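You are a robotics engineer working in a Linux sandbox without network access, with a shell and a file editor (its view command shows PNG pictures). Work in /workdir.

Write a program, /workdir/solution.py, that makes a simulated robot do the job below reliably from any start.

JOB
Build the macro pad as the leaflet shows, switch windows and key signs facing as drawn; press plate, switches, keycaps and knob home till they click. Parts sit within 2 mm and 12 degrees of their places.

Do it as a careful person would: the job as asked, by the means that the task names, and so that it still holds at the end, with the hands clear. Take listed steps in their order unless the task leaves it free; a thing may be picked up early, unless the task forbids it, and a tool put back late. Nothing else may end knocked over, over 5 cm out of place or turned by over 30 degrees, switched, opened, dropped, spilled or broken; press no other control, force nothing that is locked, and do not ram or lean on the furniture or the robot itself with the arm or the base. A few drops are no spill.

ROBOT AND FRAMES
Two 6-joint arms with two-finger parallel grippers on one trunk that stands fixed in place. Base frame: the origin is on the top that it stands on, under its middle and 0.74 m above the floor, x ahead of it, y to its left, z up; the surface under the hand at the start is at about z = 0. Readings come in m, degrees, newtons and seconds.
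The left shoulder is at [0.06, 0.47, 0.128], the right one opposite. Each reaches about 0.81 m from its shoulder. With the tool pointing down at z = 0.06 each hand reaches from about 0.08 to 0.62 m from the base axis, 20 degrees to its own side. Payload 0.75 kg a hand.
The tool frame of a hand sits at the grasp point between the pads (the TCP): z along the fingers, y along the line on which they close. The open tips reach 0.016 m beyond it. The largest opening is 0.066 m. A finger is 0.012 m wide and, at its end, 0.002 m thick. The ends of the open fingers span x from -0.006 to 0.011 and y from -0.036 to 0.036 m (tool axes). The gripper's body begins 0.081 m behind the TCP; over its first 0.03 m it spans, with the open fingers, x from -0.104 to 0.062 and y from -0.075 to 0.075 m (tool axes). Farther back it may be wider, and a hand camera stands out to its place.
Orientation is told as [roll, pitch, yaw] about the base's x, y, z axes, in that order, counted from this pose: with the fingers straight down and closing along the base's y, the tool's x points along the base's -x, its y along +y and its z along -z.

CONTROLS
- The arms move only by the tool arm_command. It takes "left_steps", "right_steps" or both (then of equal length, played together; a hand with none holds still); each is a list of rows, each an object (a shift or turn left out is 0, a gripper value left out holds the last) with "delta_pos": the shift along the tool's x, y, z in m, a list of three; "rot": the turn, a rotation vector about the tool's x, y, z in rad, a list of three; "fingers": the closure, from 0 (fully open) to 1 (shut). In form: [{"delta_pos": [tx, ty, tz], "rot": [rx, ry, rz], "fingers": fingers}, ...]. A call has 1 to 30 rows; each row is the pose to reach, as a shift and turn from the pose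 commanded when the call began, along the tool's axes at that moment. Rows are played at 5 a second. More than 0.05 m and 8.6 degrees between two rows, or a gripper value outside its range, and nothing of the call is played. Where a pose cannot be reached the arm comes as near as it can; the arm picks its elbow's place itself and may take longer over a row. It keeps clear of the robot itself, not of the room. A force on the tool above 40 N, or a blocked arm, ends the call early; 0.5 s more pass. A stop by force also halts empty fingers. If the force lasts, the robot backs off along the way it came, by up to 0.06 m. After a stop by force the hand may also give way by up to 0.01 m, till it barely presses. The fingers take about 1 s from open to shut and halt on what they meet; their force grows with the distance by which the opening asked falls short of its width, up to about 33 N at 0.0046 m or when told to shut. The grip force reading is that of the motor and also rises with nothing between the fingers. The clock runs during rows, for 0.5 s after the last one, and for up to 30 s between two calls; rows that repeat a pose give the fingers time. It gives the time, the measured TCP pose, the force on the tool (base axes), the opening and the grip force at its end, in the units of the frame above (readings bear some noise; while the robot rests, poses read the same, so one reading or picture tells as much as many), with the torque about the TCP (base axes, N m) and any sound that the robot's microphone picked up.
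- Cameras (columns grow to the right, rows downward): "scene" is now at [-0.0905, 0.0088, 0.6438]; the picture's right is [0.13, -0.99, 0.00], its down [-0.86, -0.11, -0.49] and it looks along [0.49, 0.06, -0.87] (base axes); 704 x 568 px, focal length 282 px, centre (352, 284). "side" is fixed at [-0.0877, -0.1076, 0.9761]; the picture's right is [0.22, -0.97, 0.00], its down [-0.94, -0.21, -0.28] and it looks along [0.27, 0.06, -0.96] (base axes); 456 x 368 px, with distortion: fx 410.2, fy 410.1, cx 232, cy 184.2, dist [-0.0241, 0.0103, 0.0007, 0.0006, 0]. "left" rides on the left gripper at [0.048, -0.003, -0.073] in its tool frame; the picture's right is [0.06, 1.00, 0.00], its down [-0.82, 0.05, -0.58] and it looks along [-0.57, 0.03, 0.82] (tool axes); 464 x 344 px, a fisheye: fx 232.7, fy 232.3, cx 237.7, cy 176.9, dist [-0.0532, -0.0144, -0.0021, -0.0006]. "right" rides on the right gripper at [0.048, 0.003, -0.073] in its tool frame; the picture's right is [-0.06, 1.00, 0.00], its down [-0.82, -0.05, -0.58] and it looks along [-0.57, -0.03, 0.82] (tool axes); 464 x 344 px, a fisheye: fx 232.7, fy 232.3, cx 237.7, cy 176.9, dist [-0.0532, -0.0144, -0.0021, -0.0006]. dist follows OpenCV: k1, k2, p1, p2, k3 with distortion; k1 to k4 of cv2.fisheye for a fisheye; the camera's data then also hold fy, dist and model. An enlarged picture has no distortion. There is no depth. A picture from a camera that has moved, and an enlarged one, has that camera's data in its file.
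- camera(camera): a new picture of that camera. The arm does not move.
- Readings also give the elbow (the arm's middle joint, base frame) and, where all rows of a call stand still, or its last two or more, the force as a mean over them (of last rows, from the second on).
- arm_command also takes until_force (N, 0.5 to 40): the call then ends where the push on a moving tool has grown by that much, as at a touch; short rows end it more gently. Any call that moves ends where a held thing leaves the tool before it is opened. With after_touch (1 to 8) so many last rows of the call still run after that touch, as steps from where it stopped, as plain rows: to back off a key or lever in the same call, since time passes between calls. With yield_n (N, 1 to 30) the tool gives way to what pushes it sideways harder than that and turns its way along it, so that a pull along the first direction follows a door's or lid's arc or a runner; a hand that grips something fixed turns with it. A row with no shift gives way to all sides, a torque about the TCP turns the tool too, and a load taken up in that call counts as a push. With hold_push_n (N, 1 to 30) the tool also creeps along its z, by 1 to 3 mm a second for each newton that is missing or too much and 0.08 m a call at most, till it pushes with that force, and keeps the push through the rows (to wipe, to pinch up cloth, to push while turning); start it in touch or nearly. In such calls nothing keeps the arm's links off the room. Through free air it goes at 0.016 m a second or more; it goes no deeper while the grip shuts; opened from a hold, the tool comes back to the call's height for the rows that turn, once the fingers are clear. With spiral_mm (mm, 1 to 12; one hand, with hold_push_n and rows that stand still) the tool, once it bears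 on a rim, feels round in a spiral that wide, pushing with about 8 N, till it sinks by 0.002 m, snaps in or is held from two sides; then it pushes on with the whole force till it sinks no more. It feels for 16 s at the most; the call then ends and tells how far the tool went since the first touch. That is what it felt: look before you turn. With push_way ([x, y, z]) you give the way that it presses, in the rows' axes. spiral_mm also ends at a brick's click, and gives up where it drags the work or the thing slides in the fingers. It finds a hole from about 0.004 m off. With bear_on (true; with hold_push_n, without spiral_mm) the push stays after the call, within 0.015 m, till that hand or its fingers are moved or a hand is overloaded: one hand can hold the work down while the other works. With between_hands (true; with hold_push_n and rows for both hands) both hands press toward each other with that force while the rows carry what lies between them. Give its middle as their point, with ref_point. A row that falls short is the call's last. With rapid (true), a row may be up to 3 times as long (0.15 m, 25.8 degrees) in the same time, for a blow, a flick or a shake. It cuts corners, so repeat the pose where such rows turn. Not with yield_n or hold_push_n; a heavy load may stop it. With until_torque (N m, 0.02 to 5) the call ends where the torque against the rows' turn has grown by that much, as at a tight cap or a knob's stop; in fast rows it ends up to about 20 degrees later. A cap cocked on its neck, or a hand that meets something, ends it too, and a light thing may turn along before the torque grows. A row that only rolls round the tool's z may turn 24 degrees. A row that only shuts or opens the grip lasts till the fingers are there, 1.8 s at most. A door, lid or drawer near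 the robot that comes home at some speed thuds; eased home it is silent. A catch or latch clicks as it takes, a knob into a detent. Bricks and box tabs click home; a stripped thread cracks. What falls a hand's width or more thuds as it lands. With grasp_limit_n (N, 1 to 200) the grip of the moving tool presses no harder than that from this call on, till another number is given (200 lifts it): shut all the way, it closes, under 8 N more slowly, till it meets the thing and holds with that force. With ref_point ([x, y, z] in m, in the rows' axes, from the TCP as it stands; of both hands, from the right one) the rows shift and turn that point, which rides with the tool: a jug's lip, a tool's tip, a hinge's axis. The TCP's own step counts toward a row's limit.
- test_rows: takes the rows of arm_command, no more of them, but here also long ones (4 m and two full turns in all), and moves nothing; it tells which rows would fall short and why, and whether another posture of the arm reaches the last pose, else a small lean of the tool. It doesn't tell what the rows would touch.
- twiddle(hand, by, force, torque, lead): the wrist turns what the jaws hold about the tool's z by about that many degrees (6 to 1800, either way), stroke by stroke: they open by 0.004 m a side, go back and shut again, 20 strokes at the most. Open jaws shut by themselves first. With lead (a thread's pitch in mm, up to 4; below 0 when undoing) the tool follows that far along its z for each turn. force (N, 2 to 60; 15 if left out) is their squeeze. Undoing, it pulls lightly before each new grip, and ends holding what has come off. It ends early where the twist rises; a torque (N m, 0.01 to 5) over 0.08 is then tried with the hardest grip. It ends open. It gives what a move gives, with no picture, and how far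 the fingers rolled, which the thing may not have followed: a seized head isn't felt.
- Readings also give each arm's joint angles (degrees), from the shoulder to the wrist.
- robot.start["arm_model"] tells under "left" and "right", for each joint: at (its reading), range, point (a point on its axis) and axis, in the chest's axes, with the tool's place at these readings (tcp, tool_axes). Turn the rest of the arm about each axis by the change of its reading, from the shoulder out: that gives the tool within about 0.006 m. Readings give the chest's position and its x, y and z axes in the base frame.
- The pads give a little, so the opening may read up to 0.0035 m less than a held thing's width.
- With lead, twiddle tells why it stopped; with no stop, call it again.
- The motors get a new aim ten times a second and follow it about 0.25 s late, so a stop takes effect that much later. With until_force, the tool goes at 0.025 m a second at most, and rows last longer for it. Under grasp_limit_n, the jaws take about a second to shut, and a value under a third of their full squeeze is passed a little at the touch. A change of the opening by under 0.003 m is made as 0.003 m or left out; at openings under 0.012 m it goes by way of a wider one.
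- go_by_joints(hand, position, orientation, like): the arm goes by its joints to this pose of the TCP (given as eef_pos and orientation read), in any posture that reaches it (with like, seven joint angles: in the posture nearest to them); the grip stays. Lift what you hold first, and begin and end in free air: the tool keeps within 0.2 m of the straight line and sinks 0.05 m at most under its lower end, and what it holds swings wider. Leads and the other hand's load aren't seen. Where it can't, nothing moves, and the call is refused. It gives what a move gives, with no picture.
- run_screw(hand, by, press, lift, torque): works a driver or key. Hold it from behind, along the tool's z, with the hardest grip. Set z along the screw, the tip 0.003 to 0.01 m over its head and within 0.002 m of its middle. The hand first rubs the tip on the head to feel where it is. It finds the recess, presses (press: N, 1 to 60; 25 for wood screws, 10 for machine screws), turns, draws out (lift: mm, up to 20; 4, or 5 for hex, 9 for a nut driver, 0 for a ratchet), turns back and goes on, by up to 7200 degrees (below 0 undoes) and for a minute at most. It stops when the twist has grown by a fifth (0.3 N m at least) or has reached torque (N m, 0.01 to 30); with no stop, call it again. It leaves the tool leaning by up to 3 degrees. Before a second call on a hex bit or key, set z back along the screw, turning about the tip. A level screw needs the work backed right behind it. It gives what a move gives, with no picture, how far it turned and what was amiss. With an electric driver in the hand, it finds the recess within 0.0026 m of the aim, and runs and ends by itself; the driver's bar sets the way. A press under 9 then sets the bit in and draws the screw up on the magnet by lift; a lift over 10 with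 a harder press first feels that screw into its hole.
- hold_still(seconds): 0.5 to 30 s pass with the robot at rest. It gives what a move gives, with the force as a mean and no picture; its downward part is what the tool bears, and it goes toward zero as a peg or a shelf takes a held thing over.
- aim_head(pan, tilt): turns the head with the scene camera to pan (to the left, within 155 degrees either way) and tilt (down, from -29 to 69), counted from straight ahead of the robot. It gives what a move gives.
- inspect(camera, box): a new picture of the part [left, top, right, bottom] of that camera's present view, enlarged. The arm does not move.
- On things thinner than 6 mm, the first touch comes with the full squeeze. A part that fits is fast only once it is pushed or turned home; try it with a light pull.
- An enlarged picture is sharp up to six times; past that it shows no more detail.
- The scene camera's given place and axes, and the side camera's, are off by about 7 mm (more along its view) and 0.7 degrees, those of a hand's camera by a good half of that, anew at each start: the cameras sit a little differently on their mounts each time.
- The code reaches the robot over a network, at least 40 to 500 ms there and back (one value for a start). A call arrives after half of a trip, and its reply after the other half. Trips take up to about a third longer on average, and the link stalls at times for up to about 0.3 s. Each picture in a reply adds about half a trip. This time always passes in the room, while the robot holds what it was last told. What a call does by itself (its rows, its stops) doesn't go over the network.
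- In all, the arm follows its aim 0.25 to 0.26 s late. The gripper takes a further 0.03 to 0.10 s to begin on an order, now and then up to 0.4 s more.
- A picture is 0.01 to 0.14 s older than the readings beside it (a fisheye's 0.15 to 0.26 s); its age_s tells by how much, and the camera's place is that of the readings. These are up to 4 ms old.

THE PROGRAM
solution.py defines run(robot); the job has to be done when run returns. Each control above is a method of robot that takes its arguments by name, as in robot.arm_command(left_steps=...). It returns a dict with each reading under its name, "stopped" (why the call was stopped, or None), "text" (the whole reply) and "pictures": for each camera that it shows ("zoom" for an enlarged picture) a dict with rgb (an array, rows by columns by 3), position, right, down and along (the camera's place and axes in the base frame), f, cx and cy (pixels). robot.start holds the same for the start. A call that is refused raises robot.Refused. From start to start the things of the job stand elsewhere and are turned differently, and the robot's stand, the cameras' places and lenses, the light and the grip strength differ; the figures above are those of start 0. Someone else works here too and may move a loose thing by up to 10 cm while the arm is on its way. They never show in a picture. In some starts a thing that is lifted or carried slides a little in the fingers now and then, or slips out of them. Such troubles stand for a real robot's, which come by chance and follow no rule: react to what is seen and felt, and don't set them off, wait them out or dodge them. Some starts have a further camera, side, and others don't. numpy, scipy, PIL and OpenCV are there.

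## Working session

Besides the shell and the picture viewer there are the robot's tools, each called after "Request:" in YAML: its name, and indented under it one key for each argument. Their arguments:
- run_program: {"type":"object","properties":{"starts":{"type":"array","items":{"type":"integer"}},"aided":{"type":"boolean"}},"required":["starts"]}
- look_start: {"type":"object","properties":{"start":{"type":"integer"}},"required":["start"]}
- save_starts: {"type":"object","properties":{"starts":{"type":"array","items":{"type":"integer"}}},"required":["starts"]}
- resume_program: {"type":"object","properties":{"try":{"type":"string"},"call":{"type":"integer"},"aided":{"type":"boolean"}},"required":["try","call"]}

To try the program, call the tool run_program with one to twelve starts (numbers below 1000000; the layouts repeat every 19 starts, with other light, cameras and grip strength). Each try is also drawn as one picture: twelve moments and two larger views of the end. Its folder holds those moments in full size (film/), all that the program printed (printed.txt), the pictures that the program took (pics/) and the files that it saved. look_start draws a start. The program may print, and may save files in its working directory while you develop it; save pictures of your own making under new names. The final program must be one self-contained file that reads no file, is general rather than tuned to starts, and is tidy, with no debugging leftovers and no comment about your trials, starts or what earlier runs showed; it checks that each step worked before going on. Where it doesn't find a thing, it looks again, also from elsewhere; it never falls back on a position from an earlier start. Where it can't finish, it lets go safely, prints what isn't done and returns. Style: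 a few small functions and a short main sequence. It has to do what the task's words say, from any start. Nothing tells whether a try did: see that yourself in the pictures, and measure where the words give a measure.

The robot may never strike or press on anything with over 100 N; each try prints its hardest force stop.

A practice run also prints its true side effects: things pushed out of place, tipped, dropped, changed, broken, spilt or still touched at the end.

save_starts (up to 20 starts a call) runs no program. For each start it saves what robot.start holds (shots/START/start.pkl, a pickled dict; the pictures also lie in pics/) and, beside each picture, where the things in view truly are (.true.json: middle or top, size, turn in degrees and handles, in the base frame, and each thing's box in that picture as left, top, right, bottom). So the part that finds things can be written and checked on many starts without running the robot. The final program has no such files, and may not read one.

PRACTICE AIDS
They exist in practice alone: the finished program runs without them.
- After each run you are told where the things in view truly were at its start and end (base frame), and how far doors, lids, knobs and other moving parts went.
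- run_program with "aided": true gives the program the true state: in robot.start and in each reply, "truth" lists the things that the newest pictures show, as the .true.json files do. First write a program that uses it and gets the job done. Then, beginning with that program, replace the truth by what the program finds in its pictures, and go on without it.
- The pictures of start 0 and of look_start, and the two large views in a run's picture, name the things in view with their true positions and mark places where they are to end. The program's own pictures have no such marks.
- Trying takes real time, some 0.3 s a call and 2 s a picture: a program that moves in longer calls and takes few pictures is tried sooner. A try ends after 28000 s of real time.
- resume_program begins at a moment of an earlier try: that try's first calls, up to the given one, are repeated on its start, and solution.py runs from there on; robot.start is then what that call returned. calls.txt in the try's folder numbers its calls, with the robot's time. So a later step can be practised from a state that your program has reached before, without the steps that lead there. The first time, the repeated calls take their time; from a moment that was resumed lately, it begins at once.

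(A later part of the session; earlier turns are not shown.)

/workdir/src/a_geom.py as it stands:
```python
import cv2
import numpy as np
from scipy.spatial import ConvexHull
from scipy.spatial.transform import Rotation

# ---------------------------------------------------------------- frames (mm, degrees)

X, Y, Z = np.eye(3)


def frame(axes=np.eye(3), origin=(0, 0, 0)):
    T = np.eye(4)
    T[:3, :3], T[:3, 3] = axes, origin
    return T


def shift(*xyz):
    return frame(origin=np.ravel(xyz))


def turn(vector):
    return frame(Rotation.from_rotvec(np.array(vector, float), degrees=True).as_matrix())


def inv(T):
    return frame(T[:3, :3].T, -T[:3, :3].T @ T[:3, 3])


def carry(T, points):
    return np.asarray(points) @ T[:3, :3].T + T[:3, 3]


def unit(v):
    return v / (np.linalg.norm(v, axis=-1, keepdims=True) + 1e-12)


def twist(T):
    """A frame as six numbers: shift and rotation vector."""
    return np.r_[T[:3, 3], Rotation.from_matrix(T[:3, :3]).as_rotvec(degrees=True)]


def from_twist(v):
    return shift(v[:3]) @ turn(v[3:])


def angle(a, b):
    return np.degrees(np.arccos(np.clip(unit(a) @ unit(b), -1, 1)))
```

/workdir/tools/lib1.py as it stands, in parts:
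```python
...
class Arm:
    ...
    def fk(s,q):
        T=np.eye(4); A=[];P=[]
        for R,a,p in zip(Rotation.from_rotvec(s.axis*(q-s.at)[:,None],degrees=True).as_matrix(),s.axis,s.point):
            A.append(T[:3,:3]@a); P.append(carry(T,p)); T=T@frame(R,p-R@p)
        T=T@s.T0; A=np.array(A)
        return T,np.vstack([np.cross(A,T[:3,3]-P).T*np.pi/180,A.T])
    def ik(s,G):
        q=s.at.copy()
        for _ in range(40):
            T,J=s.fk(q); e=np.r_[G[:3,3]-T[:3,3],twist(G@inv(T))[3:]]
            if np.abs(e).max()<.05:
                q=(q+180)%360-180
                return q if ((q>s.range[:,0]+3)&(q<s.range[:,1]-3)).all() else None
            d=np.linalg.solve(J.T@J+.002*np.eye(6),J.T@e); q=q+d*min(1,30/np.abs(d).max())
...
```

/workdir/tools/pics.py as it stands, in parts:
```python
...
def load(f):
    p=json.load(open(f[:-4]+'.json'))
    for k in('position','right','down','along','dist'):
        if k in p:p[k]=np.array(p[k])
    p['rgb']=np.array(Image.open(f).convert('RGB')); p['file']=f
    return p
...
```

```bash
cd /workdir; python3 -c "import matplotlib" ; cat > /tmp/t.py <<'E'
exec(open('src/a_geom.py').read()); exec(open('tools/lib1.py').read())
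np.set_printoptions(precision=2,suppress=True,linewidth=200)
class Rb: pass
for s in (1,3,12):
    Lg=pickle.load(open(f'runs/010_start{s}/log.pkl','rb')); rb=Rb(); rb.start=Lg[0]['start']
    for h in('left','right'):
        A=Arm(rb,h); rows=[l for l in Lg[1:] if l['cam']==h]; D=[]
        for l in rows:
            A.last=l['read']; qc=A.ik(l['cmd']); q=A.ik(A.T); J=A.fk(q)[1]
            F=np.array(l['read'].get(h+'_mean force',l['read'][h+'_ft_force']))
            tau=J[:3].T@F*180/np.pi/1000+J[3:].T@np.array(l['read'][h+'_torque'])
            D.append((qc-q,tau,l))
        print(s,h,'q',A.q,'ik-q',q-A.q)
        for e,tau,l in D[:4]: print('  ',l['name'],e,tau)
        for j in range(6):
            e=np.array([d[0][j] for d in D if d[2].get('j')==j]); t=np.array([d[1][j] for d in D if d[2].get('j')==j])
            k=np.polyfit(e,t,1)
            print('  j',j,e if s==1 or j<3 and h=='left' else (e.min().round(2),e.max().round(2)),'k Nm/rad',(k[0]*57.3).round(1),'e0',(-k[1]/k[0]).round(2))
E
python3 /tmp/t.py
```

```text
1 left q [ 60.5  22.5  89.   -0.1  69.5 -29.8] ik-q [ 0.07  0.03  0.08 -0.09 -0.    0.09]
   sync [ 0.   -0.28 -0.   -0.02 -0.3  -0.39] [-0.28 -0.68 -0.66 -0.08 -0.07  0.02]
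   hold [ 0.05 -0.26 -0.11 -0.02 -0.21 -0.35] [-0.02 -0.75 -0.64  0.03 -0.03  0.01]
   hold [ 0.02 -0.33 -0.23  0.03 -0.11 -0.39] [-0.04 -0.57 -0.26  0.03  0.14  0.05]
   hold [-0.02 -0.41 -0.28  0.08 -0.08 -0.45] [-0.04 -0.4  -0.06  0.03  0.19  0.03]
  j 0 [ 0.01  0.04  0.04  0.14 -0.24 -0.15 -0.12 -0.32 -0.18 -0.1  -0.09 -0.12  0.03  0.19  0.15  0.22  0.21] k Nm/rad -9.7 e0 0.18
  j 1 [-0.31 -0.28 -0.47 -0.34 -0.81 -1.16 -1.52 -1.95 -1.76 -1.87 -1.66 -1.77 -1.35 -0.95 -0.55 -0.41 -0.61] k Nm/rad -36.2 e0 -0.55
  j 2 [-0.16  0.22  0.35  0.22 -0.28 -0.37 -0.68 -0.65 -0.73 -0.44 -0.7  -0.55 -0.18  0.1  -0.14  0.12  0.21] k Nm/rad -132.6 e0 -0.16
  j 3 [ 0.02  0.04  0.11  0.28 -0.12 -0.04  0.08  0.16 -0.23 -0.2  -0.23 -0.12  0.28  0.21  0.18  0.1  -0.18] k Nm/rad -4.6 e0 0.05
  j 4 [ 0.2  -0.12  0.2   0.32 -0.18  0.1  -0.28 -0.25 -0.06 -0.13  0.01 -0.44  0.    0.15  0.36  0.28  0.34] k Nm/rad -44.9 e0 -0.1
  j 5 [ 0.22  0.53  0.1   0.3  -0.1  -0.1  -0.12 -0.02  0.07 -0.13 -0.34  0.01  0.11  0.11  0.14  0.14  0.25] k Nm/rad -4.1 e0 -0.05
1 right q [ 44.9  11.  106.3   0.1  63.8  44.5] ik-q [-0.03 -0.03 -0.01  0.09 -0.03 -0.06]
   sync [ 0.12 -0.17 -0.86 -0.15 -0.38  0.29] [ 0.04  0.8   1.98  0.02  1.05 -0.01]
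   hold [ 0.08 -0.34 -0.67 -0.07 -0.34  0.22] [-0.03  0.29  1.4   0.01  0.87 -0.01]
   hold [ 0.13 -0.38 -0.54 -0.15 -0.35  0.3 ] [-0.05  0.15  1.14 -0.03  0.75 -0.02]
   hold [ 0.16 -0.4  -0.51 -0.15 -0.22  0.33] [ 0.02  0.1   0.91 -0.02  0.63 -0.03]
  j 0 [ 0.1   0.07  0.14  0.17 -0.04 -0.07 -0.13 -0.07 -0.02 -0.01 -0.04 -0.04  0.19  0.25  0.24  0.26  0.34] k Nm/rad -4.1 e0 0.45
  j 1 [-0.02 -0.05 -0.1  -0.16 -0.58 -0.95 -1.29 -1.51 -1.55 -1.59 -1.34 -1.28 -0.87 -0.53 -0.14 -0.21 -0.21] k Nm/rad -43.4 e0 -0.58
  j 2 [-0.25 -0.08 -0.14 -0.19 -0.55 -0.94 -0.83 -1.04 -0.77 -0.69 -0.72 -1.04 -0.65 -0.45  0.    0.18 -0.07] k Nm/rad -121.7 e0 -0.42
  j 3 [-0.05  0.13  0.07  0.57  0.17 -0.23 -0.3  -0.39 -0.08 -0.58 -0.28 -0.17  0.31  0.07 -0.16  0.32  0.08] k Nm/rad -8.0 e0 0.17
  j 4 [ 0.31  0.56  0.38  0.14 -0.25 -0.31 -0.31 -0.17 -0.22 -0.18 -0.15 -0.    0.42 -0.13  0.18  0.63  0.1 ] k Nm/rad -45.7 e0 0.13
  j 5 [ 0.41  0.2   0.67 -0.06  0.03 -0.36  0.02 -0.07 -0.18 -0.17 -0.16 -0.11  0.29  0.39  0.41  0.41  0.48] k Nm/rad -3.7 e0 0.17
3 left q [ 60.6  22.7  88.8  -0.1  69.8 -29.7] ik-q [-0.   -0.04  0.08 -0.04 -0.1   0.1 ]
   sync [ 0.07 -1.91  0.12  0.15 -0.31 -0.3 ] [-0.02  0.13 -1.46  0.04 -1.02 -0.01]
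   hold [ 0.1  -1.81 -0.03  0.1  -0.16 -0.25] [-0.16  0.05 -1.69 -0.02 -1.13  0.05]
   hold [ 0.08 -1.76 -0.06  0.1  -0.19 -0.27] [ 0.    0.1  -1.46  0.08 -1.02 -0.  ]
   hold [ 0.03 -1.65 -0.15  0.19 -0.16 -0.25] [-0.08  0.1  -1.2   0.04 -0.88  0.04]
  j 0 [ 0.27  0.2   0.39  0.16 -0.17 -0.17 -0.13 -0.14 -0.17 -0.15 -0.04 -0.06  0.27  0.31  0.18  0.28  0.31] k Nm/rad -45.4 e0 0.01
  j 1 [-0.77 -0.28 -0.28 -0.44 -0.86 -1.26 -1.69 -2.08 -2.08 -2.13 -1.86 -1.62 -1.18 -0.78 -0.48 -0.16 -0.39] k Nm/rad -32.9 e0 -0.72
  j 2 [ 0.11  0.03  0.16  0.16 -0.24 -0.49 -0.82 -0.5  -0.44 -0.45 -0.51 -0.91 -0.52  0.03  0.37  0.51 -0.02] k Nm/rad -103.2 e0 -0.05
  j 3 (np.float64(-0.49), np.float64(0.33)) k Nm/rad -18.8 e0 -0.08
  j 4 (np.float64(-0.59), np.float64(0.41)) k Nm/rad -41.8 e0 -0.06
  j 5 (np.float64(-0.39), np.float64(0.34)) k Nm/rad -1.5 e0 0.31
3 right q [ 44.9  11.  106.3   0.   63.6  44.9] ik-q [-0.05 -0.07  0.07  0.03 -0.02 -0.  ]
   sync [ 0.05 -0.27 -0.81  0.01 -0.34  0.26] [0.17 0.15 1.43 0.1  0.97 0.01]
   hold [ 0.05 -0.3  -0.76  0.01 -0.21  0.25] [-0.06  0.32  1.45 -0.04  0.93 -0.01]
   hold [ 0.04 -0.4  -0.54  0.01 -0.34  0.24] [-0.01  0.08  1.   -0.    0.69 -0.03]
   hold [ 0.04 -0.41 -0.47  0.01 -0.25  0.24] [-0.    0.06  0.86 -0.01  0.64 -0.01]
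  j 0 (np.float64(-0.26), np.float64(0.36)) k Nm/rad -17.8 e0 -0.03
  j 1 (np.float64(-1.62), np.float64(0.01)) k Nm/rad -25.2 e0 -0.65
  j 2 (np.float64(-1.08), np.float64(0.12)) k Nm/rad -115.9 e0 -0.3
  j 3 (np.float64(-0.47), np.float64(0.31)) k Nm/rad -13.8 e0 -0.17
  j 4 (np.float64(-0.42), np.float64(0.68)) k Nm/rad -81.4 e0 0.17
  j 5 (np.float64(-0.78), np.float64(0.8)) k Nm/rad -3.2 e0 0.08
12 left q [ 60.6  22.7  89.    0.   69.6 -30.2] ik-q [-0.06 -0.06  0.06 -0.01 -0.1   0.  ]
   sync [ 0.26 -0.41  0.01 -0.11 -0.24 -0.1 ] [ 0.03 -0.61 -0.58  0.05 -0.1   0.03]
   hold [ 0.13 -0.39 -0.13  0.03 -0.15 -0.19] [-0.09 -0.63 -0.54 -0.01 -0.02  0.02]
   hold [ 0.16 -0.41 -0.21 -0.06 -0.1  -0.12] [ 0.01 -0.56 -0.5   0.03 -0.04 -0.02]
   hold [ 0.1  -0.45 -0.29 -0.01 -0.07 -0.2 ] [-0.05 -0.46 -0.39  0.05 -0.04  0.03]
  j 0 [ 0.01  0.25  0.31  0.1  -0.16 -0.12 -0.15 -0.28 -0.27 -0.09 -0.11 -0.15  0.23  0.27  0.31  0.3   0.24] k Nm/rad -10.1 e0 -0.21
  j 1 [-0.39 -0.51 -0.15 -0.15 -0.56 -0.96 -1.32 -1.72 -1.69 -1.9  -1.83 -1.83 -1.36 -0.94 -0.61 -0.43 -0.4 ] k Nm/rad -38.7 e0 -0.7
  j 2 [ 0.11 -0.07  0.29  0.39 -0.07 -0.07 -0.42 -0.45 -0.67 -0.51 -0.38 -0.43 -0.04 -0.03 -0.24 -0.19  0.12] k Nm/rad -113.4 e0 -0.09
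  j 3 (np.float64(-0.51), np.float64(0.47)) k Nm/rad -3.7 e0 0.47
  j 4 (np.float64(-0.47), np.float64(0.53)) k Nm/rad -24.7 e0 0.11
  j 5 (np.float64(-0.3), np.float64(0.71)) k Nm/rad 0.1 e0 8.22
12 right q [ 45.1  10.9 106.3   0.   63.8  44.9] ik-q [-0.08  0.08 -0.    0.03 -0.05 -0.04]
   sync [-0.02 -0.3  -0.72  0.08 -0.46  0.15] [0.04 0.35 1.35 0.02 0.83 0.01]
   hold [ 0.   -0.46 -0.53  0.08 -0.49  0.17] [ 0.08  0.18  1.26 -0.    0.87 -0.01]
   hold [ 0.   -0.46 -0.5   0.08 -0.39  0.17] [-0.04  0.11  1.14 -0.09  0.79 -0.02]
   hold [-0.02 -0.4  -0.53  0.08 -0.27  0.15] [-0.01 -0.01  0.74 -0.    0.59  0.02]
  j 0 (np.float64(-0.17), np.float64(0.19)) k Nm/rad 30.8 e0 -0.15
  j 1 (np.float64(-1.63), np.float64(0.16)) k Nm/rad -38.1 e0 -0.68
  j 2 (np.float64(-1.07), np.float64(0.06)) k Nm/rad -121.4 e0 -0.37
  j 3 (np.float64(-0.48), np.float64(0.24)) k Nm/rad -13.0 e0 -0.2
  j 4 (np.float64(-0.47), np.float64(0.81)) k Nm/rad -41.3 e0 0.36
  j 5 (np.float64(-0.49), np.float64(0.97)) k Nm/rad -2.3 e0 0.0Traceback (most recent call last):
  File "<string>", line 1, in <module>
    import matplotlib
ModuleNotFoundError: No module named 'matplotlib'
```

```bash
cd /workdir && ls && cat src/a_geom.py && cat tools/lib1.py
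```

```text
pics
runs
shots
solution.py
src
start0
tools
import cv2
import numpy as np
from scipy.spatial import ConvexHull
from scipy.spatial.transform import Rotation

# ---------------------------------------------------------------- frames (mm, degrees)

X, Y, Z = np.eye(3)


def frame(axes=np.eye(3), origin=(0, 0, 0)):
    T = np.eye(4)
    T[:3, :3], T[:3, 3] = axes, origin
    return T


def shift(*xyz):
    return frame(origin=np.ravel(xyz))


def turn(vector):
    return frame(Rotation.from_rotvec(np.array(vector, float), degrees=True).as_matrix())


def inv(T):
    return frame(T[:3, :3].T, -T[:3, :3].T @ T[:3, 3])


def carry(T, points):
    return np.asarray(points) @ T[:3, :3].T + T[:3, 3]


def unit(v):
    return v / (np.linalg.norm(v, axis=-1, keepdims=True) + 1e-12)


def twist(T):
    """A frame as six numbers: shift and rotation vector."""
    return np.r_[T[:3, 3], Rotation.from_matrix(T[:3, :3]).as_rotvec(degrees=True)]


def from_twist(v):
    return shift(v[:3]) @ turn(v[3:])


def angle(a, b):
    return np.degrees(np.arccos(np.clip(unit(a) @ unit(b), -1, 1)))

import pickle, time
R0=np.diag([-1.,1,-1])
DOWN=frame(R0)
def readT(r,hand): return frame(Rotation.from_euler('xyz',r[hand+'_orientation'],degrees=True).as_matrix()@R0,1000*np.array(r[hand+'_eef_pos']))
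def camT(p): return frame(Rotation.from_matrix(np.c_[p['right'],p['down'],p['along']]).as_matrix(),1000*np.array(p['position']))
LOG=[]
class Arm:
    def __init__(s,robot,hand):
        s.robot,s.hand,s.last=robot,hand,robot.start
        m=robot.start['arm_model'][hand]; k=[0,1,3,4,5,6]; chest=1000*np.array(robot.start['chest position'])
        s.at=np.array(m['at'])[k]; s.range=np.array(m['range'])[k]; s.axis=unit(np.array(m['axis'])[k]); s.point=1000*np.array(m['point'])[k]+chest
        s.T0=frame(Rotation.from_matrix(np.array(m['tool_axes']).T).as_matrix(),1000*np.array(m['tcp'])+chest)
        s.lens=robot.start['pictures'][hand]; s.mount=inv(s.T)@camT(s.lens)
    T=property(lambda s:readT(s.last,s.hand))
    q=property(lambda s:np.array(s.last[s.hand+'_joint angles'])[[0,1,3,4,5,6]])
    F=property(lambda s:np.array(s.last[s.hand+'_ft_force']))
    w=property(lambda s:1000*s.last[s.hand+'_gripper_width'])
    def fk(s,q):
        T=np.eye(4); A=[];P=[]
        for R,a,p in zip(Rotation.from_rotvec(s.axis*(q-s.at)[:,None],degrees=True).as_matrix(),s.axis,s.point):
            A.append(T[:3,:3]@a); P.append(carry(T,p)); T=T@frame(R,p-R@p)
        T=T@s.T0; A=np.array(A)
        return T,np.vstack([np.cross(A,T[:3,3]-P).T*np.pi/180,A.T])
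    def ik(s,G):
        q=s.at.copy()
        for _ in range(40):
            T,J=s.fk(q); e=np.r_[G[:3,3]-T[:3,3],twist(G@inv(T))[3:]]
            if np.abs(e).max()<.05:
                q=(q+180)%360-180
                return q if ((q>s.range[:,0]+3)&(q<s.range[:,1]-3)).all() else None
            d=np.linalg.solve(J.T@J+.002*np.eye(6),J.T@e); q=q+d*min(1,30/np.abs(d).max())
    def rows(s,rows,**k):
        s.last=s.robot.arm_command(**{s.hand+'_steps':rows},**k); return s.last
    def step(s,D,fingers=None,pace=30,hold=0,**k):
        v=twist(D); n=int(max(1,np.ceil(np.linalg.norm(v[:3])/pace),np.ceil(np.linalg.norm(v[3:])/8)))
        rows=[{'delta_pos':(v[:3]*min(1,(i+1)/n)/1000).tolist(),'rot':np.radians(v[3:]*min(1,(i+1)/n)).tolist()} for i in range(n+hold)]
        if fingers is not None:
            for r in rows:r['fingers']=fingers
        return s.rows(rows,**k)
    def go(s,G,**k): return s.step(inv(s.T)@G,**k)
    def slide(s,d,**k): return s.step(shift(s.T[:3,:3].T@np.array(d,float)),**k)
    def travel(s,G):
        qa,qb=s.q,s.ik(G); pa=s.T[:3,3]
        if qb is None: return None
        n=int(np.ceil(np.abs(qb-qa).max()/100))
        for i in range(1,n+1):
            t=i/n; s.go(frame(s.fk(qa+t*(qb-qa))[0][:3,:3],pa+t*(G[:3,3]-pa)))
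        return s.last
    def grip(s,w,n=1,**k): return s.rows([{'fingers':float(np.clip(1-w/66,0,1))}]*n,**k)
    def px(s,P):
        x,y,z=carry(inv(s.mount),P); p=s.lens; r=np.hypot(x,y); t=np.arctan2(r,z); k=p['dist']; td=t*(1+k[0]*t**2+k[1]*t**4+k[2]*t**6+k[3]*t**8)
        return p['f']*td*x/r+p['cx'],p['fy']*td*y/r+p['cy']
    def snap(s,name,P,w):
        u,v=s.px(P); u=np.clip(u,w/2,464-w/2); v=np.clip(v,w/2,344-w/2)
        r=s.robot.inspect(camera=s.hand,box=[float(x) for x in(u-w/2,v-w/2,u+w/2,v+w/2)]); p=r['pictures']['zoom']
        LOG.append(dict(name=name,cam=s.hand,pic=p,read={k:v for k,v in s.last.items() if k!='pictures'},truth=r.get('truth'),mount=s.mount))
        return p
    def lookat(s,name,P,w): return s.snap(name,carry(inv(s.T),P),w)
def tool(p,yaw=0,pitch=0,roll=0): return shift(p)@turn(Z*yaw)@turn(Y*pitch)@turn(X*roll)@DOWN
def run(robot):
    try: main(robot)
    finally: pickle.dump(LOG,open('log.pkl','wb'))
def sync(A,p,yaw=0,pitch=0,roll=0):
    G=tool(p,yaw,pitch,roll); rpy=Rotation.from_matrix(G[:3,:3]@R0).as_euler('xyz',degrees=True)
    A.last=A.robot.go_by_joints(hand=A.hand,position=(G[:3,3]/1000).tolist(),orientation=rpy.tolist()); A.cmd=G; return G
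def play(A,Gs,fingers=None,**k):
    rows=[]
    for G in Gs:
        v=twist(inv(A.cmd)@G); rows.append({'delta_pos':(v[:3]/1000).tolist(),'rot':np.radians(v[3:]).tolist()})
        if fingers is not None: rows[-1]['fingers']=fingers
    A.rows(rows,**k); A.cmd=Gs[-1]; return A.last
def rec(A,name,**k): LOG.append(dict(name=name,cam=A.hand,cmd=A.cmd.copy(),read={k:v for k,v in A.last.items() if k not in('pictures','truth')},**k))
```

```bash
cd /workdir && cat tools/vis.py && cat tools/mont.py tools/pics.py && ls runs shots shots/0
```

```text
import sys; sys.path.insert(0,'/workdir/tools')
exec(open('/workdir/src/a_geom.py').read())
from pics import pic, load, mont
TINTS = {
 'none':(0,0,0),'dark':(-.5,-.5,-.5),'light':(.4,.4,.4),
 'red':(1,-.5,-.5),'blue':(-.9,0,.9),'brass':(.7,.2,-.9),'green':(-.7,1,-.3),'yellow':(.6,.5,-1.1),
 'red stem':(.6,-.9,-.9),'blue stem':(-1.1,-.5,.5),
}
NAMES=list(TINTS); TINT=np.array(list(TINTS.values()),float)
def ring(w,d,z,r=0,at=(0,0)):
    c=[(sx*(w/2-r*a),sy*(d/2-r*b)) for sx in(-1,1) for sy in(-1,1) for a,b in (((0,1),(.293,.293),(1,0)) if r else ((0,0),))]
    return [(x+at[0],y+at[1],z) for x,y in c]
def box(w,d,z0,z1,at=(0,0),r=0): return ring(w,d,z0,r,at)+ring(w,d,z1,r,at)
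def disc(d,z,at=(0,0),n=12): return [(at[0]+d/2*np.cos(a),at[1]+d/2*np.sin(a),z) for a in np.arange(n)*2*np.pi/n]
class Model:
    def __init__(self,solids,step=0.5):
        planes,self.first,pts,dirs=[],[],[],[]
        for name,corners in solids:
            hull=ConvexHull(corners); self.first.append(sum(map(len,planes)))
            planes.append(np.unique(hull.equations.round(5),axis=0))
            for i,(tri,nb) in enumerate(zip(hull.simplices,hull.neighbors)):
                for k,j in enumerate(nb):
                    if j>i and hull.equations[i,:3]@hull.equations[j,:3]<0.9995:
                        a,b=hull.points[np.delete(tri,k)]; n=max(1,int(np.linalg.norm(b-a)/step))
                        pts.append(a+np.outer((np.arange(n)+.5)/n,b-a)); dirs.append(np.tile(unit(b-a),(n,1)))
        self.planes=np.vstack(planes).astype('f4'); self.points=np.vstack(pts); self.dirs=np.vstack(dirs)
        self.label=np.array([NAMES.index(n) for n,_ in solids]); self.corners=np.vstack([c for _,c in solids])
    def cast(self,T,rays):
        back=inv(T); n=self.planes[:,:3]
        slope=n@(rays@T[:3,:3]).T.astype('f4'); slope[slope==0]=1e-9
        t=(-(n@back[:3,3]+self.planes[:,3])).astype('f4')[:,None]/slope
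        enter=np.maximum.reduceat(np.where(slope<0,t,0),self.first); leave=np.minimum.reduceat(np.where(slope>0,t,1e9),self.first)
        depth=np.where(enter<leave,enter,np.inf); k=depth.argmin(0); d=depth.min(0)
        return d,np.where(d<np.inf,self.label[k],0)
def cast(things,rays):
    d,l=zip(*(m.cast(T,rays) for m,T in things)); k=np.argmin(d,0); i=np.arange(len(rays))
    return np.array(d)[k,i],np.array(l)[k,i]
class View:
    def __init__(s,p):
        s.rgb=p['rgb']; s.T=frame(np.c_[p['right'],p['down'],p['along']],1000*np.array(p['position']))
        s.T[:3,:3]=Rotation.from_matrix(s.T[:3,:3]).as_matrix()
        s.f=p['f']; s.c=np.array([p['cx'],p['cy']])-.5
        s.soft=cv2.GaussianBlur(np.sqrt(s.rgb.astype('f4')/255),(0,0),1.0)
    def px(s,P): return s.f*P[...,:2]/P[...,2:]+s.c
    def rays(s,uv): return np.concatenate([(uv-s.c)/s.f,np.ones_like(uv[...,:1])],-1)
def outline(view,model,T,others=(),gap=0.8):
    """T: model in camera frame"""
    P=carry(T,model.points); D=model.dirs@T[:3,:3].T
    uv=view.px(P); t=unit(view.px(P+.01*D)-uv); n=np.c_[-t[:,1],t[:,0]]
    h,w=view.rgb.shape[:2]
    k=np.nonzero((P[:,2]>5)&(uv>4).all(1)&(uv<[w-5,h-5]).all(1))[0]
    things=[(model,T),*others]
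    d,_=cast(things,view.rays(uv[k])); k=k[d>P[k,2]-0.15]
    (da,a),(db,b)=(cast(things,view.rays(uv[k]+s*gap*n[k])) for s in(-1,1))
    tol=12*gap*P[k,2]/view.f
    ok=(a!=b)&(np.minimum(da,db)<P[k,2]+tol)&(np.minimum(da,db)>P[k,2]-tol)
    k=k[ok]
    return model.points[k],n[k],TINT[b[ok]]-TINT[a[ok]]
def search(view,uv,n,contrast,reach):
    s=np.arange(-reach-1,reach+2,dtype='f4')
    g=(uv[:,None]+s[None,:,None]*n[:,None]).astype('f4')
    prof=cv2.remap(view.soft,g[...,0],g[...,1],cv2.INTER_LINEAR,borderMode=cv2.BORDER_REPLICATE)
    d=(prof[:,2:]-prof[:,:-2])/2
    r=np.maximum(np.einsum('nsc,nc->ns',d,unit(contrast)),0)+0.15*np.linalg.norm(d,axis=2)
    peak=(r[:,1:-1]>=r[:,:-2])&(r[:,1:-1]>=r[:,2:])
    sc=np.where(peak,r[:,1:-1],0)*np.exp(-.5*(s[2:-2]/(.7*reach))**2)
    k=sc.argmax(1)+1; i=np.arange(len(k)); a,b,c=r[i,k-1],r[i,k],r[i,k+1]
    off=s[1:-1][k]+np.clip(.5*(a-c)/np.minimum(a-2*b+c,-1e-9),-.5,.5)
    return off,np.clip(sc.max(1)/0.02,0,1)
def fit(view,model,T,sigma=(20,20,20,20,20,20),others=(),reaches=(2,1.2,.8,.5,.4)):
    T0=T.copy(); v=np.zeros(6)
    for reach in reaches:
        scale=view.f/T[2,3]; R=max(3,int(reach*scale))
        Q,n,c=outline(view,model,T,others)
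        uv=view.px(carry(T,Q)); off,w=search(view,uv,n,c,R); goal=(uv*n).sum(1)+off
        res=lambda v:(view.px(carry(T0@from_twist(v),Q))*n).sum(1)-goal
        for k in (.5,.35,.25,.2):
            r=res(v); J=np.array([(res(v+e*.01)-r)/.01 for e in np.eye(6)]).T
            W=w/(1+(r/max(k*R,.6))**2)**2/4
            P=1/np.array(sigma,float)**2
            v=v-np.linalg.solve(J.T@(J*W[:,None])+np.diag(P),J.T@(W*r)+P*v)
        T=T0@from_twist(v)
    r=res(v)
    return T,np.mean(w*np.exp(-.5*(r/1.0)**2)),r,w
def draw(view,model,T,others=(),s=2,crop=True):
    Q,n,c=outline(view,model,T,others); uv=view.px(carry(T,Q))
    im=cv2.resize((255*(view.rgb/255.)**.7).astype('u1'),None,fx=s,fy=s,interpolation=cv2.INTER_CUBIC)
    for u in uv: cv2.circle(im,tuple(np.round((u+.5)*s-.5).astype(int)),1,(0,255,0),-1)
    if crop:
        c=((uv.max(0)+uv.min(0))/2*s).astype(int); r=230
        im=cv2.copyMakeBorder(im,r,r,r,r,0)[c[1]:c[1]+2*r,c[0]:c[0]+2*r]
    return im
def tune(build,par,data,free,deltas=(.3,.15,.07),others=lambda i:()):
    """data: list of [view,key,T]"""
    def score(p,keep=False):
        tot=0; Ms={}
        for i,d in enumerate(data):
            if d[1] not in Ms: Ms[d[1]]=build(d[1],p)
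            T,q,r,w=fit(d[0],Ms[d[1]],d[2],reaches=(.5,),others=others(i)); tot+=q
            if keep:d[2]=T
        return tot/len(data)
    for dl in deltas:
        score(par,True); best=score(par)
        for k in free:
            for s in(1,-1):
                moved=False
                for _ in range(5):
                    p=dict(par); p[k]=round(p[k]+s*dl,2); q=score(p)
                    if q>best+1e-4: best=q; par.update(p); moved=True
                    else: break
                if moved: break
        print(dl,round(best,3),par,flush=True)
    score(par,True)
R0=np.diag([-1.,1,-1])
def readT(r,hand): return frame(Rotation.from_euler('xyz',r[hand+'_orientation'],degrees=True).as_matrix()@R0,1000*np.array(r[hand+'_eef_pos']))
KEYS=19.05*np.array([(-3.25,-.5),(-2.25,-.5),(-1.25,-.5),(-.25,-.5),(1.25,-.5),(2.25,-.5),(3.25,-.5),(2.25,.5)])
def slab(x0,x1,y0,y1,z0,z1): return [(x,y,z) for x in(x0,x1) for y in(y0,y1) for z in(z0,z1)]
def plate(h=7.15,t=1.5,W=78,D=25):
    xs=[-W,*(KEYS[:7,:1]+[-h,h]).ravel(),W]; a,b=-9.525-h,-9.525+h
    S=[(-W,W,-D,a),(-W,W,b,-b),(-W,W,-a,D),(-W,42.86-h,-b,-a),(42.86+h,W,-b,-a)]+[(x0,x1,a,b) for x0,x1 in zip(xs[::2],xs[1::2])]
    return Model([('brass',slab(*s,-t,0)) for s in S],step=2)
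def fingers(w):
    return Model([('dark',[(x,s*(w/2+y),0) for x in(-5.07,5.07) for y in(0,1.64)]+[(x,s*(w/2+y),-40) for x in(-18.4,12.4) for y in(3.7,20.9)]) for s in(-1,1)],step=.7)
import sys,pickle,numpy as np,cv2
from PIL import Image
def mont(ims,out='/tmp/a.png',n=3,names=None,scale=1):
    h=max(i.shape[0] for i in ims); w=max(i.shape[1] for i in ims)
    M=np.zeros((h*((len(ims)+n-1)//n),w*n,3),'u1')
    for i,im in enumerate(ims):
        im=np.ascontiguousarray(im).copy()
        if im.ndim==2: im=np.dstack([im]*3)
        if names: cv2.putText(im,str(names[i]),(3,14),0,0.5,(255,255,0),1)
        M[i//n*h:i//n*h+im.shape[0],i%n*w:i%n*w+im.shape[1]]=im
    if scale!=1: M=cv2.resize(M,None,fx=scale,fy=scale,interpolation=cv2.INTER_AREA if scale<1 else cv2.INTER_CUBIC)
    Image.fromarray(M).save(out)
if __name__=='__main__':
    L=pickle.load(open(sys.argv[1]+'/log.pkl','rb'))
    sel=eval('np.r_['+sys.argv[2]+']') if len(sys.argv)>2 else range(len(L))
    L=[L[i] for i in sel]
    mont([l['pic']['rgb'] for l in L],names=[f"{i} {l['name']}" for i,l in zip(sel,L)],n=int(sys.argv[3]) if len(sys.argv)>3 else 3,scale=float(sys.argv[4]) if len(sys.argv)>4 else 1)
import sys,glob,json,numpy as np
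from PIL import Image
sys.path.insert(0,'/workdir/tools')
from mont import mont
def load(f):
    p=json.load(open(f[:-4]+'.json'))
    for k in('position','right','down','along','dist'):
        if k in p:p[k]=np.array(p[k])
    p['rgb']=np.array(Image.open(f).convert('RGB')); p['file']=f
    return p
def pic(run,n):
    return load([f for f in sorted(glob.glob(f'/workdir/runs/{run:03d}_*/pics/{n:03d}_*.png'))][0])
if __name__=='__main__':
    run=int(sys.argv[1]); sel=eval('np.r_['+sys.argv[2]+']')
    fs=[f for n in sel for f in sorted(glob.glob(f'/workdir/runs/{run:03d}_*/pics/{n:03d}_*.png'))]
    mont([load(f)['rgb'] for f in fs],names=[f.split('/')[-1] for f in fs],n=int(sys.argv[3]) if len(sys.argv)>3 else 4,scale=float(sys.argv[4]) if len(sys.argv)>4 else 1)
runs:
002_start1
003_start1
004_start1
005_start1
006_start1
007_start1
008_start1
008_start12
008_start3
009_start1
009_start12
009_start3
010_start1
010_start12
010_start3

shots:
0
1
10
11
12
13
14
15
16
17
18
2
3
4
5
6
7
8
9

shots/0:
pics
start.pkl
```

```bash
cd /workdir && ls shots/0/pics && cat shots/0/pics/*scene.true.json | head -c 5000; echo; cat shots/0/pics/000_scene.json
```

```text
000_left.json
000_left.png
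000_left.true.json
000_right.json
000_right.png
000_right.true.json
000_scene.json
000_scene.png
000_scene.true.json
000_side.json
000_side.png
000_side.true.json
{"time_s": 0.0, "things": [{"name": "green circuit board", "centre": [0.156, 0.258, 0.023], "size": [0.148, 0.042, 0.022], "yaw": 112.0, "tilt": 8, "foot_top_z": [0.006, 0.041], "box": [233, 295, 295, 326]}, {"name": "brass switch plate", "centre": [0.3, 0.195, 0.018], "size": [0.156, 0.05, 0.002], "yaw": -90.0, "tilt": 0, "foot_top_z": [0.017, 0.019], "box": [271, 253, 332, 275]}, {"name": "red pad switch", "centre": [0.388, 0.081, 0.007], "size": [0.016, 0.016, 0.018], "yaw": 179.0, "tilt": 123, "foot_top_z": [-0.004, 0.019], "box": [346, 242, 352, 248]}, {"name": "red pad switch", "centre": [0.304, -0.082, 0.019], "size": [0.016, 0.016, 0.018], "yaw": -60.0, "tilt": 0, "foot_top_z": [0.01, 0.028], "box": [402, 272, 410, 279]}, {"name": "red pad switch", "centre": [0.329, -0.151, 0.018], "size": [0.016, 0.016, 0.018], "yaw": -150.0, "tilt": 32, "foot_top_z": [0.006, 0.03], "box": [429, 267, 436, 274]}, {"name": "red pad switch", "centre": [0.386, -0.21, 0.008], "size": [0.016, 0.016, 0.018], "yaw": 122.0, "tilt": 31, "foot_top_z": [-0.004, 0.02], "box": [450, 254, 457, 260]}, {"name": "blue pad switch", "centre": [0.362, -0.088, 0.019], "size": [0.016, 0.016, 0.018], "yaw": 176.0, "tilt": 0, "foot_top_z": [0.01, 0.028], "box": [406, 254, 413, 261]}, {"name": "blue pad switch", "centre": [0.28, -0.199, 0.018], "size": [0.016, 0.016, 0.018], "yaw": 88.0, "tilt": 73, "foot_top_z": [0.008, 0.028], "box": [448, 285, 456, 292]}, {"name": "blue pad switch", "centre": [0.362, -0.201, 0.019], "size": [0.016, 0.016, 0.018], "yaw": -164.0, "tilt": 0, "foot_top_z": [0.01, 0.028], "box": [448, 259, 455, 265]}, {"name": "blue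 pad switch", "centre": [0.299, -0.26, 0.021], "size": [0.016, 0.016, 0.018], "yaw": -90.0, "tilt": 0, "foot_top_z": [0.012, 0.03], "box": [473, 282, 480, 288]}, {"name": "white pad keycap", "centre": [0.226, -0.226, 0.016], "size": [0.018, 0.018, 0.011], "yaw": -61.0, "tilt": 0, "foot_top_z": [0.01, 0.021], "box": [458, 306, 468, 315]}, {"name": "green pad keycap", "centre": [0.073, -0.126, 0.006], "size": [0.018, 0.018, 0.011], "yaw": -41.0, "tilt": 0, "foot_top_z": [0.0, 0.011], "box": [414, 363, 425, 374]}, {"name": "teal pad keycap", "centre": [0.235, -0.331, 0.006], "size": [0.018, 0.018, 0.011], "yaw": -178.0, "tilt": 0, "foot_top_z": [0.0, 0.011], "box": [500, 310, 509, 318]}, {"name": "purple pad keycap", "centre": [0.106, -0.231, 0.006], "size": [0.018, 0.018, 0.011], "yaw": -118.0, "tilt": 0, "foot_top_z": [0.0, 0.011], "box": [461, 355, 472, 366]}, {"name": "red pad keycap", "centre": [0.199, -0.332, 0.006], "size": [0.018, 0.018, 0.011], "yaw": -97.0, "tilt": 0, "foot_top_z": [0.0, 0.011], "box": [502, 324, 511, 333]}, {"name": "yellow pad keycap", "centre": [0.118, -0.025, 0.006], "size": [0.018, 0.018, 0.011], "yaw": -68.0, "tilt": 180, "foot_top_z": [0.0, 0.011], "box": [373, 337, 382, 347]}]}
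{"position": [-0.0905, 0.0088, 0.6438], "right": [0.1262, -0.992, 0.0], "down": [-0.8637, -0.1099, -0.4918], "along": [0.4879, 0.0621, -0.8707], "f": 282.4, "cx": 352.0, "cy": 284.0, "age_s": 0.041}
```

View /workdir/start0/pics/000_scene.png

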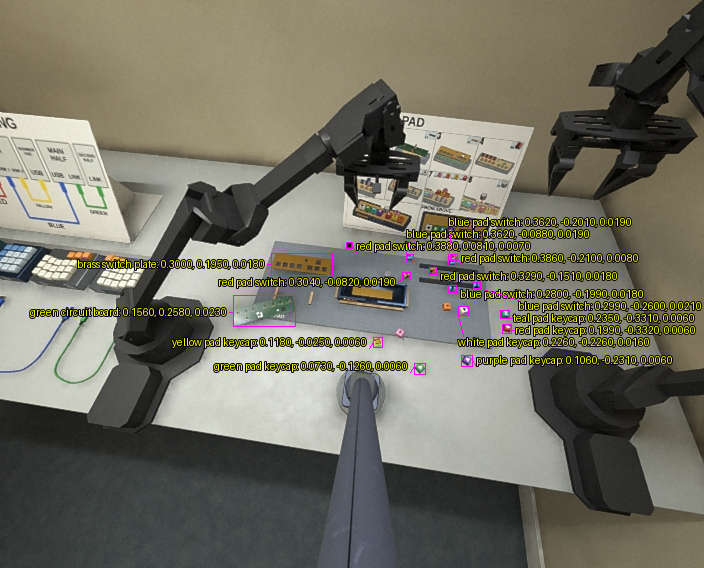

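```bash
cd /workdir && ls runs/003_start1/pics | grep png | tr '\n' ' '; echo; ls runs/007_start1/pics | grep png | tr '\n' ' '; python tools/pics.py 3 0:12 3 0.7; echo done
```

```text
000_left.png 000_right.png 000_scene.png 000_side.png 003_scene.png 004_zoom.png 005_zoom.png 006_zoom.png 007_zoom.png 008_zoom.png 009_zoom.png 010_zoom.png 011_zoom.png 012_zoom.png 013_zoom.png 
000_left.png 000_right.png 000_scene.png 000_side.png 006_left.png 007_zoom.png 008_zoom.png 012_left.png 013_zoom.png 014_zoom.png 019_left.png 020_zoom.png 021_zoom.png 026_left.png 027_zoom.png 028_zoom.png 033_left.png 034_zoom.png 035_zoom.png 040_left.png 041_zoom.png 042_zoom.png 047_left.png 048_zoom.png 049_zoom.png 054_left.png 055_zoom.png 059_left.png 060_zoom.png 065_zoom.png 067_zoom.png 071_zoom.png done
```

```bash
cd /workdir && python tools/pics.py 3 4:14 3 0.8 && echo ok
```

```text
ok
```

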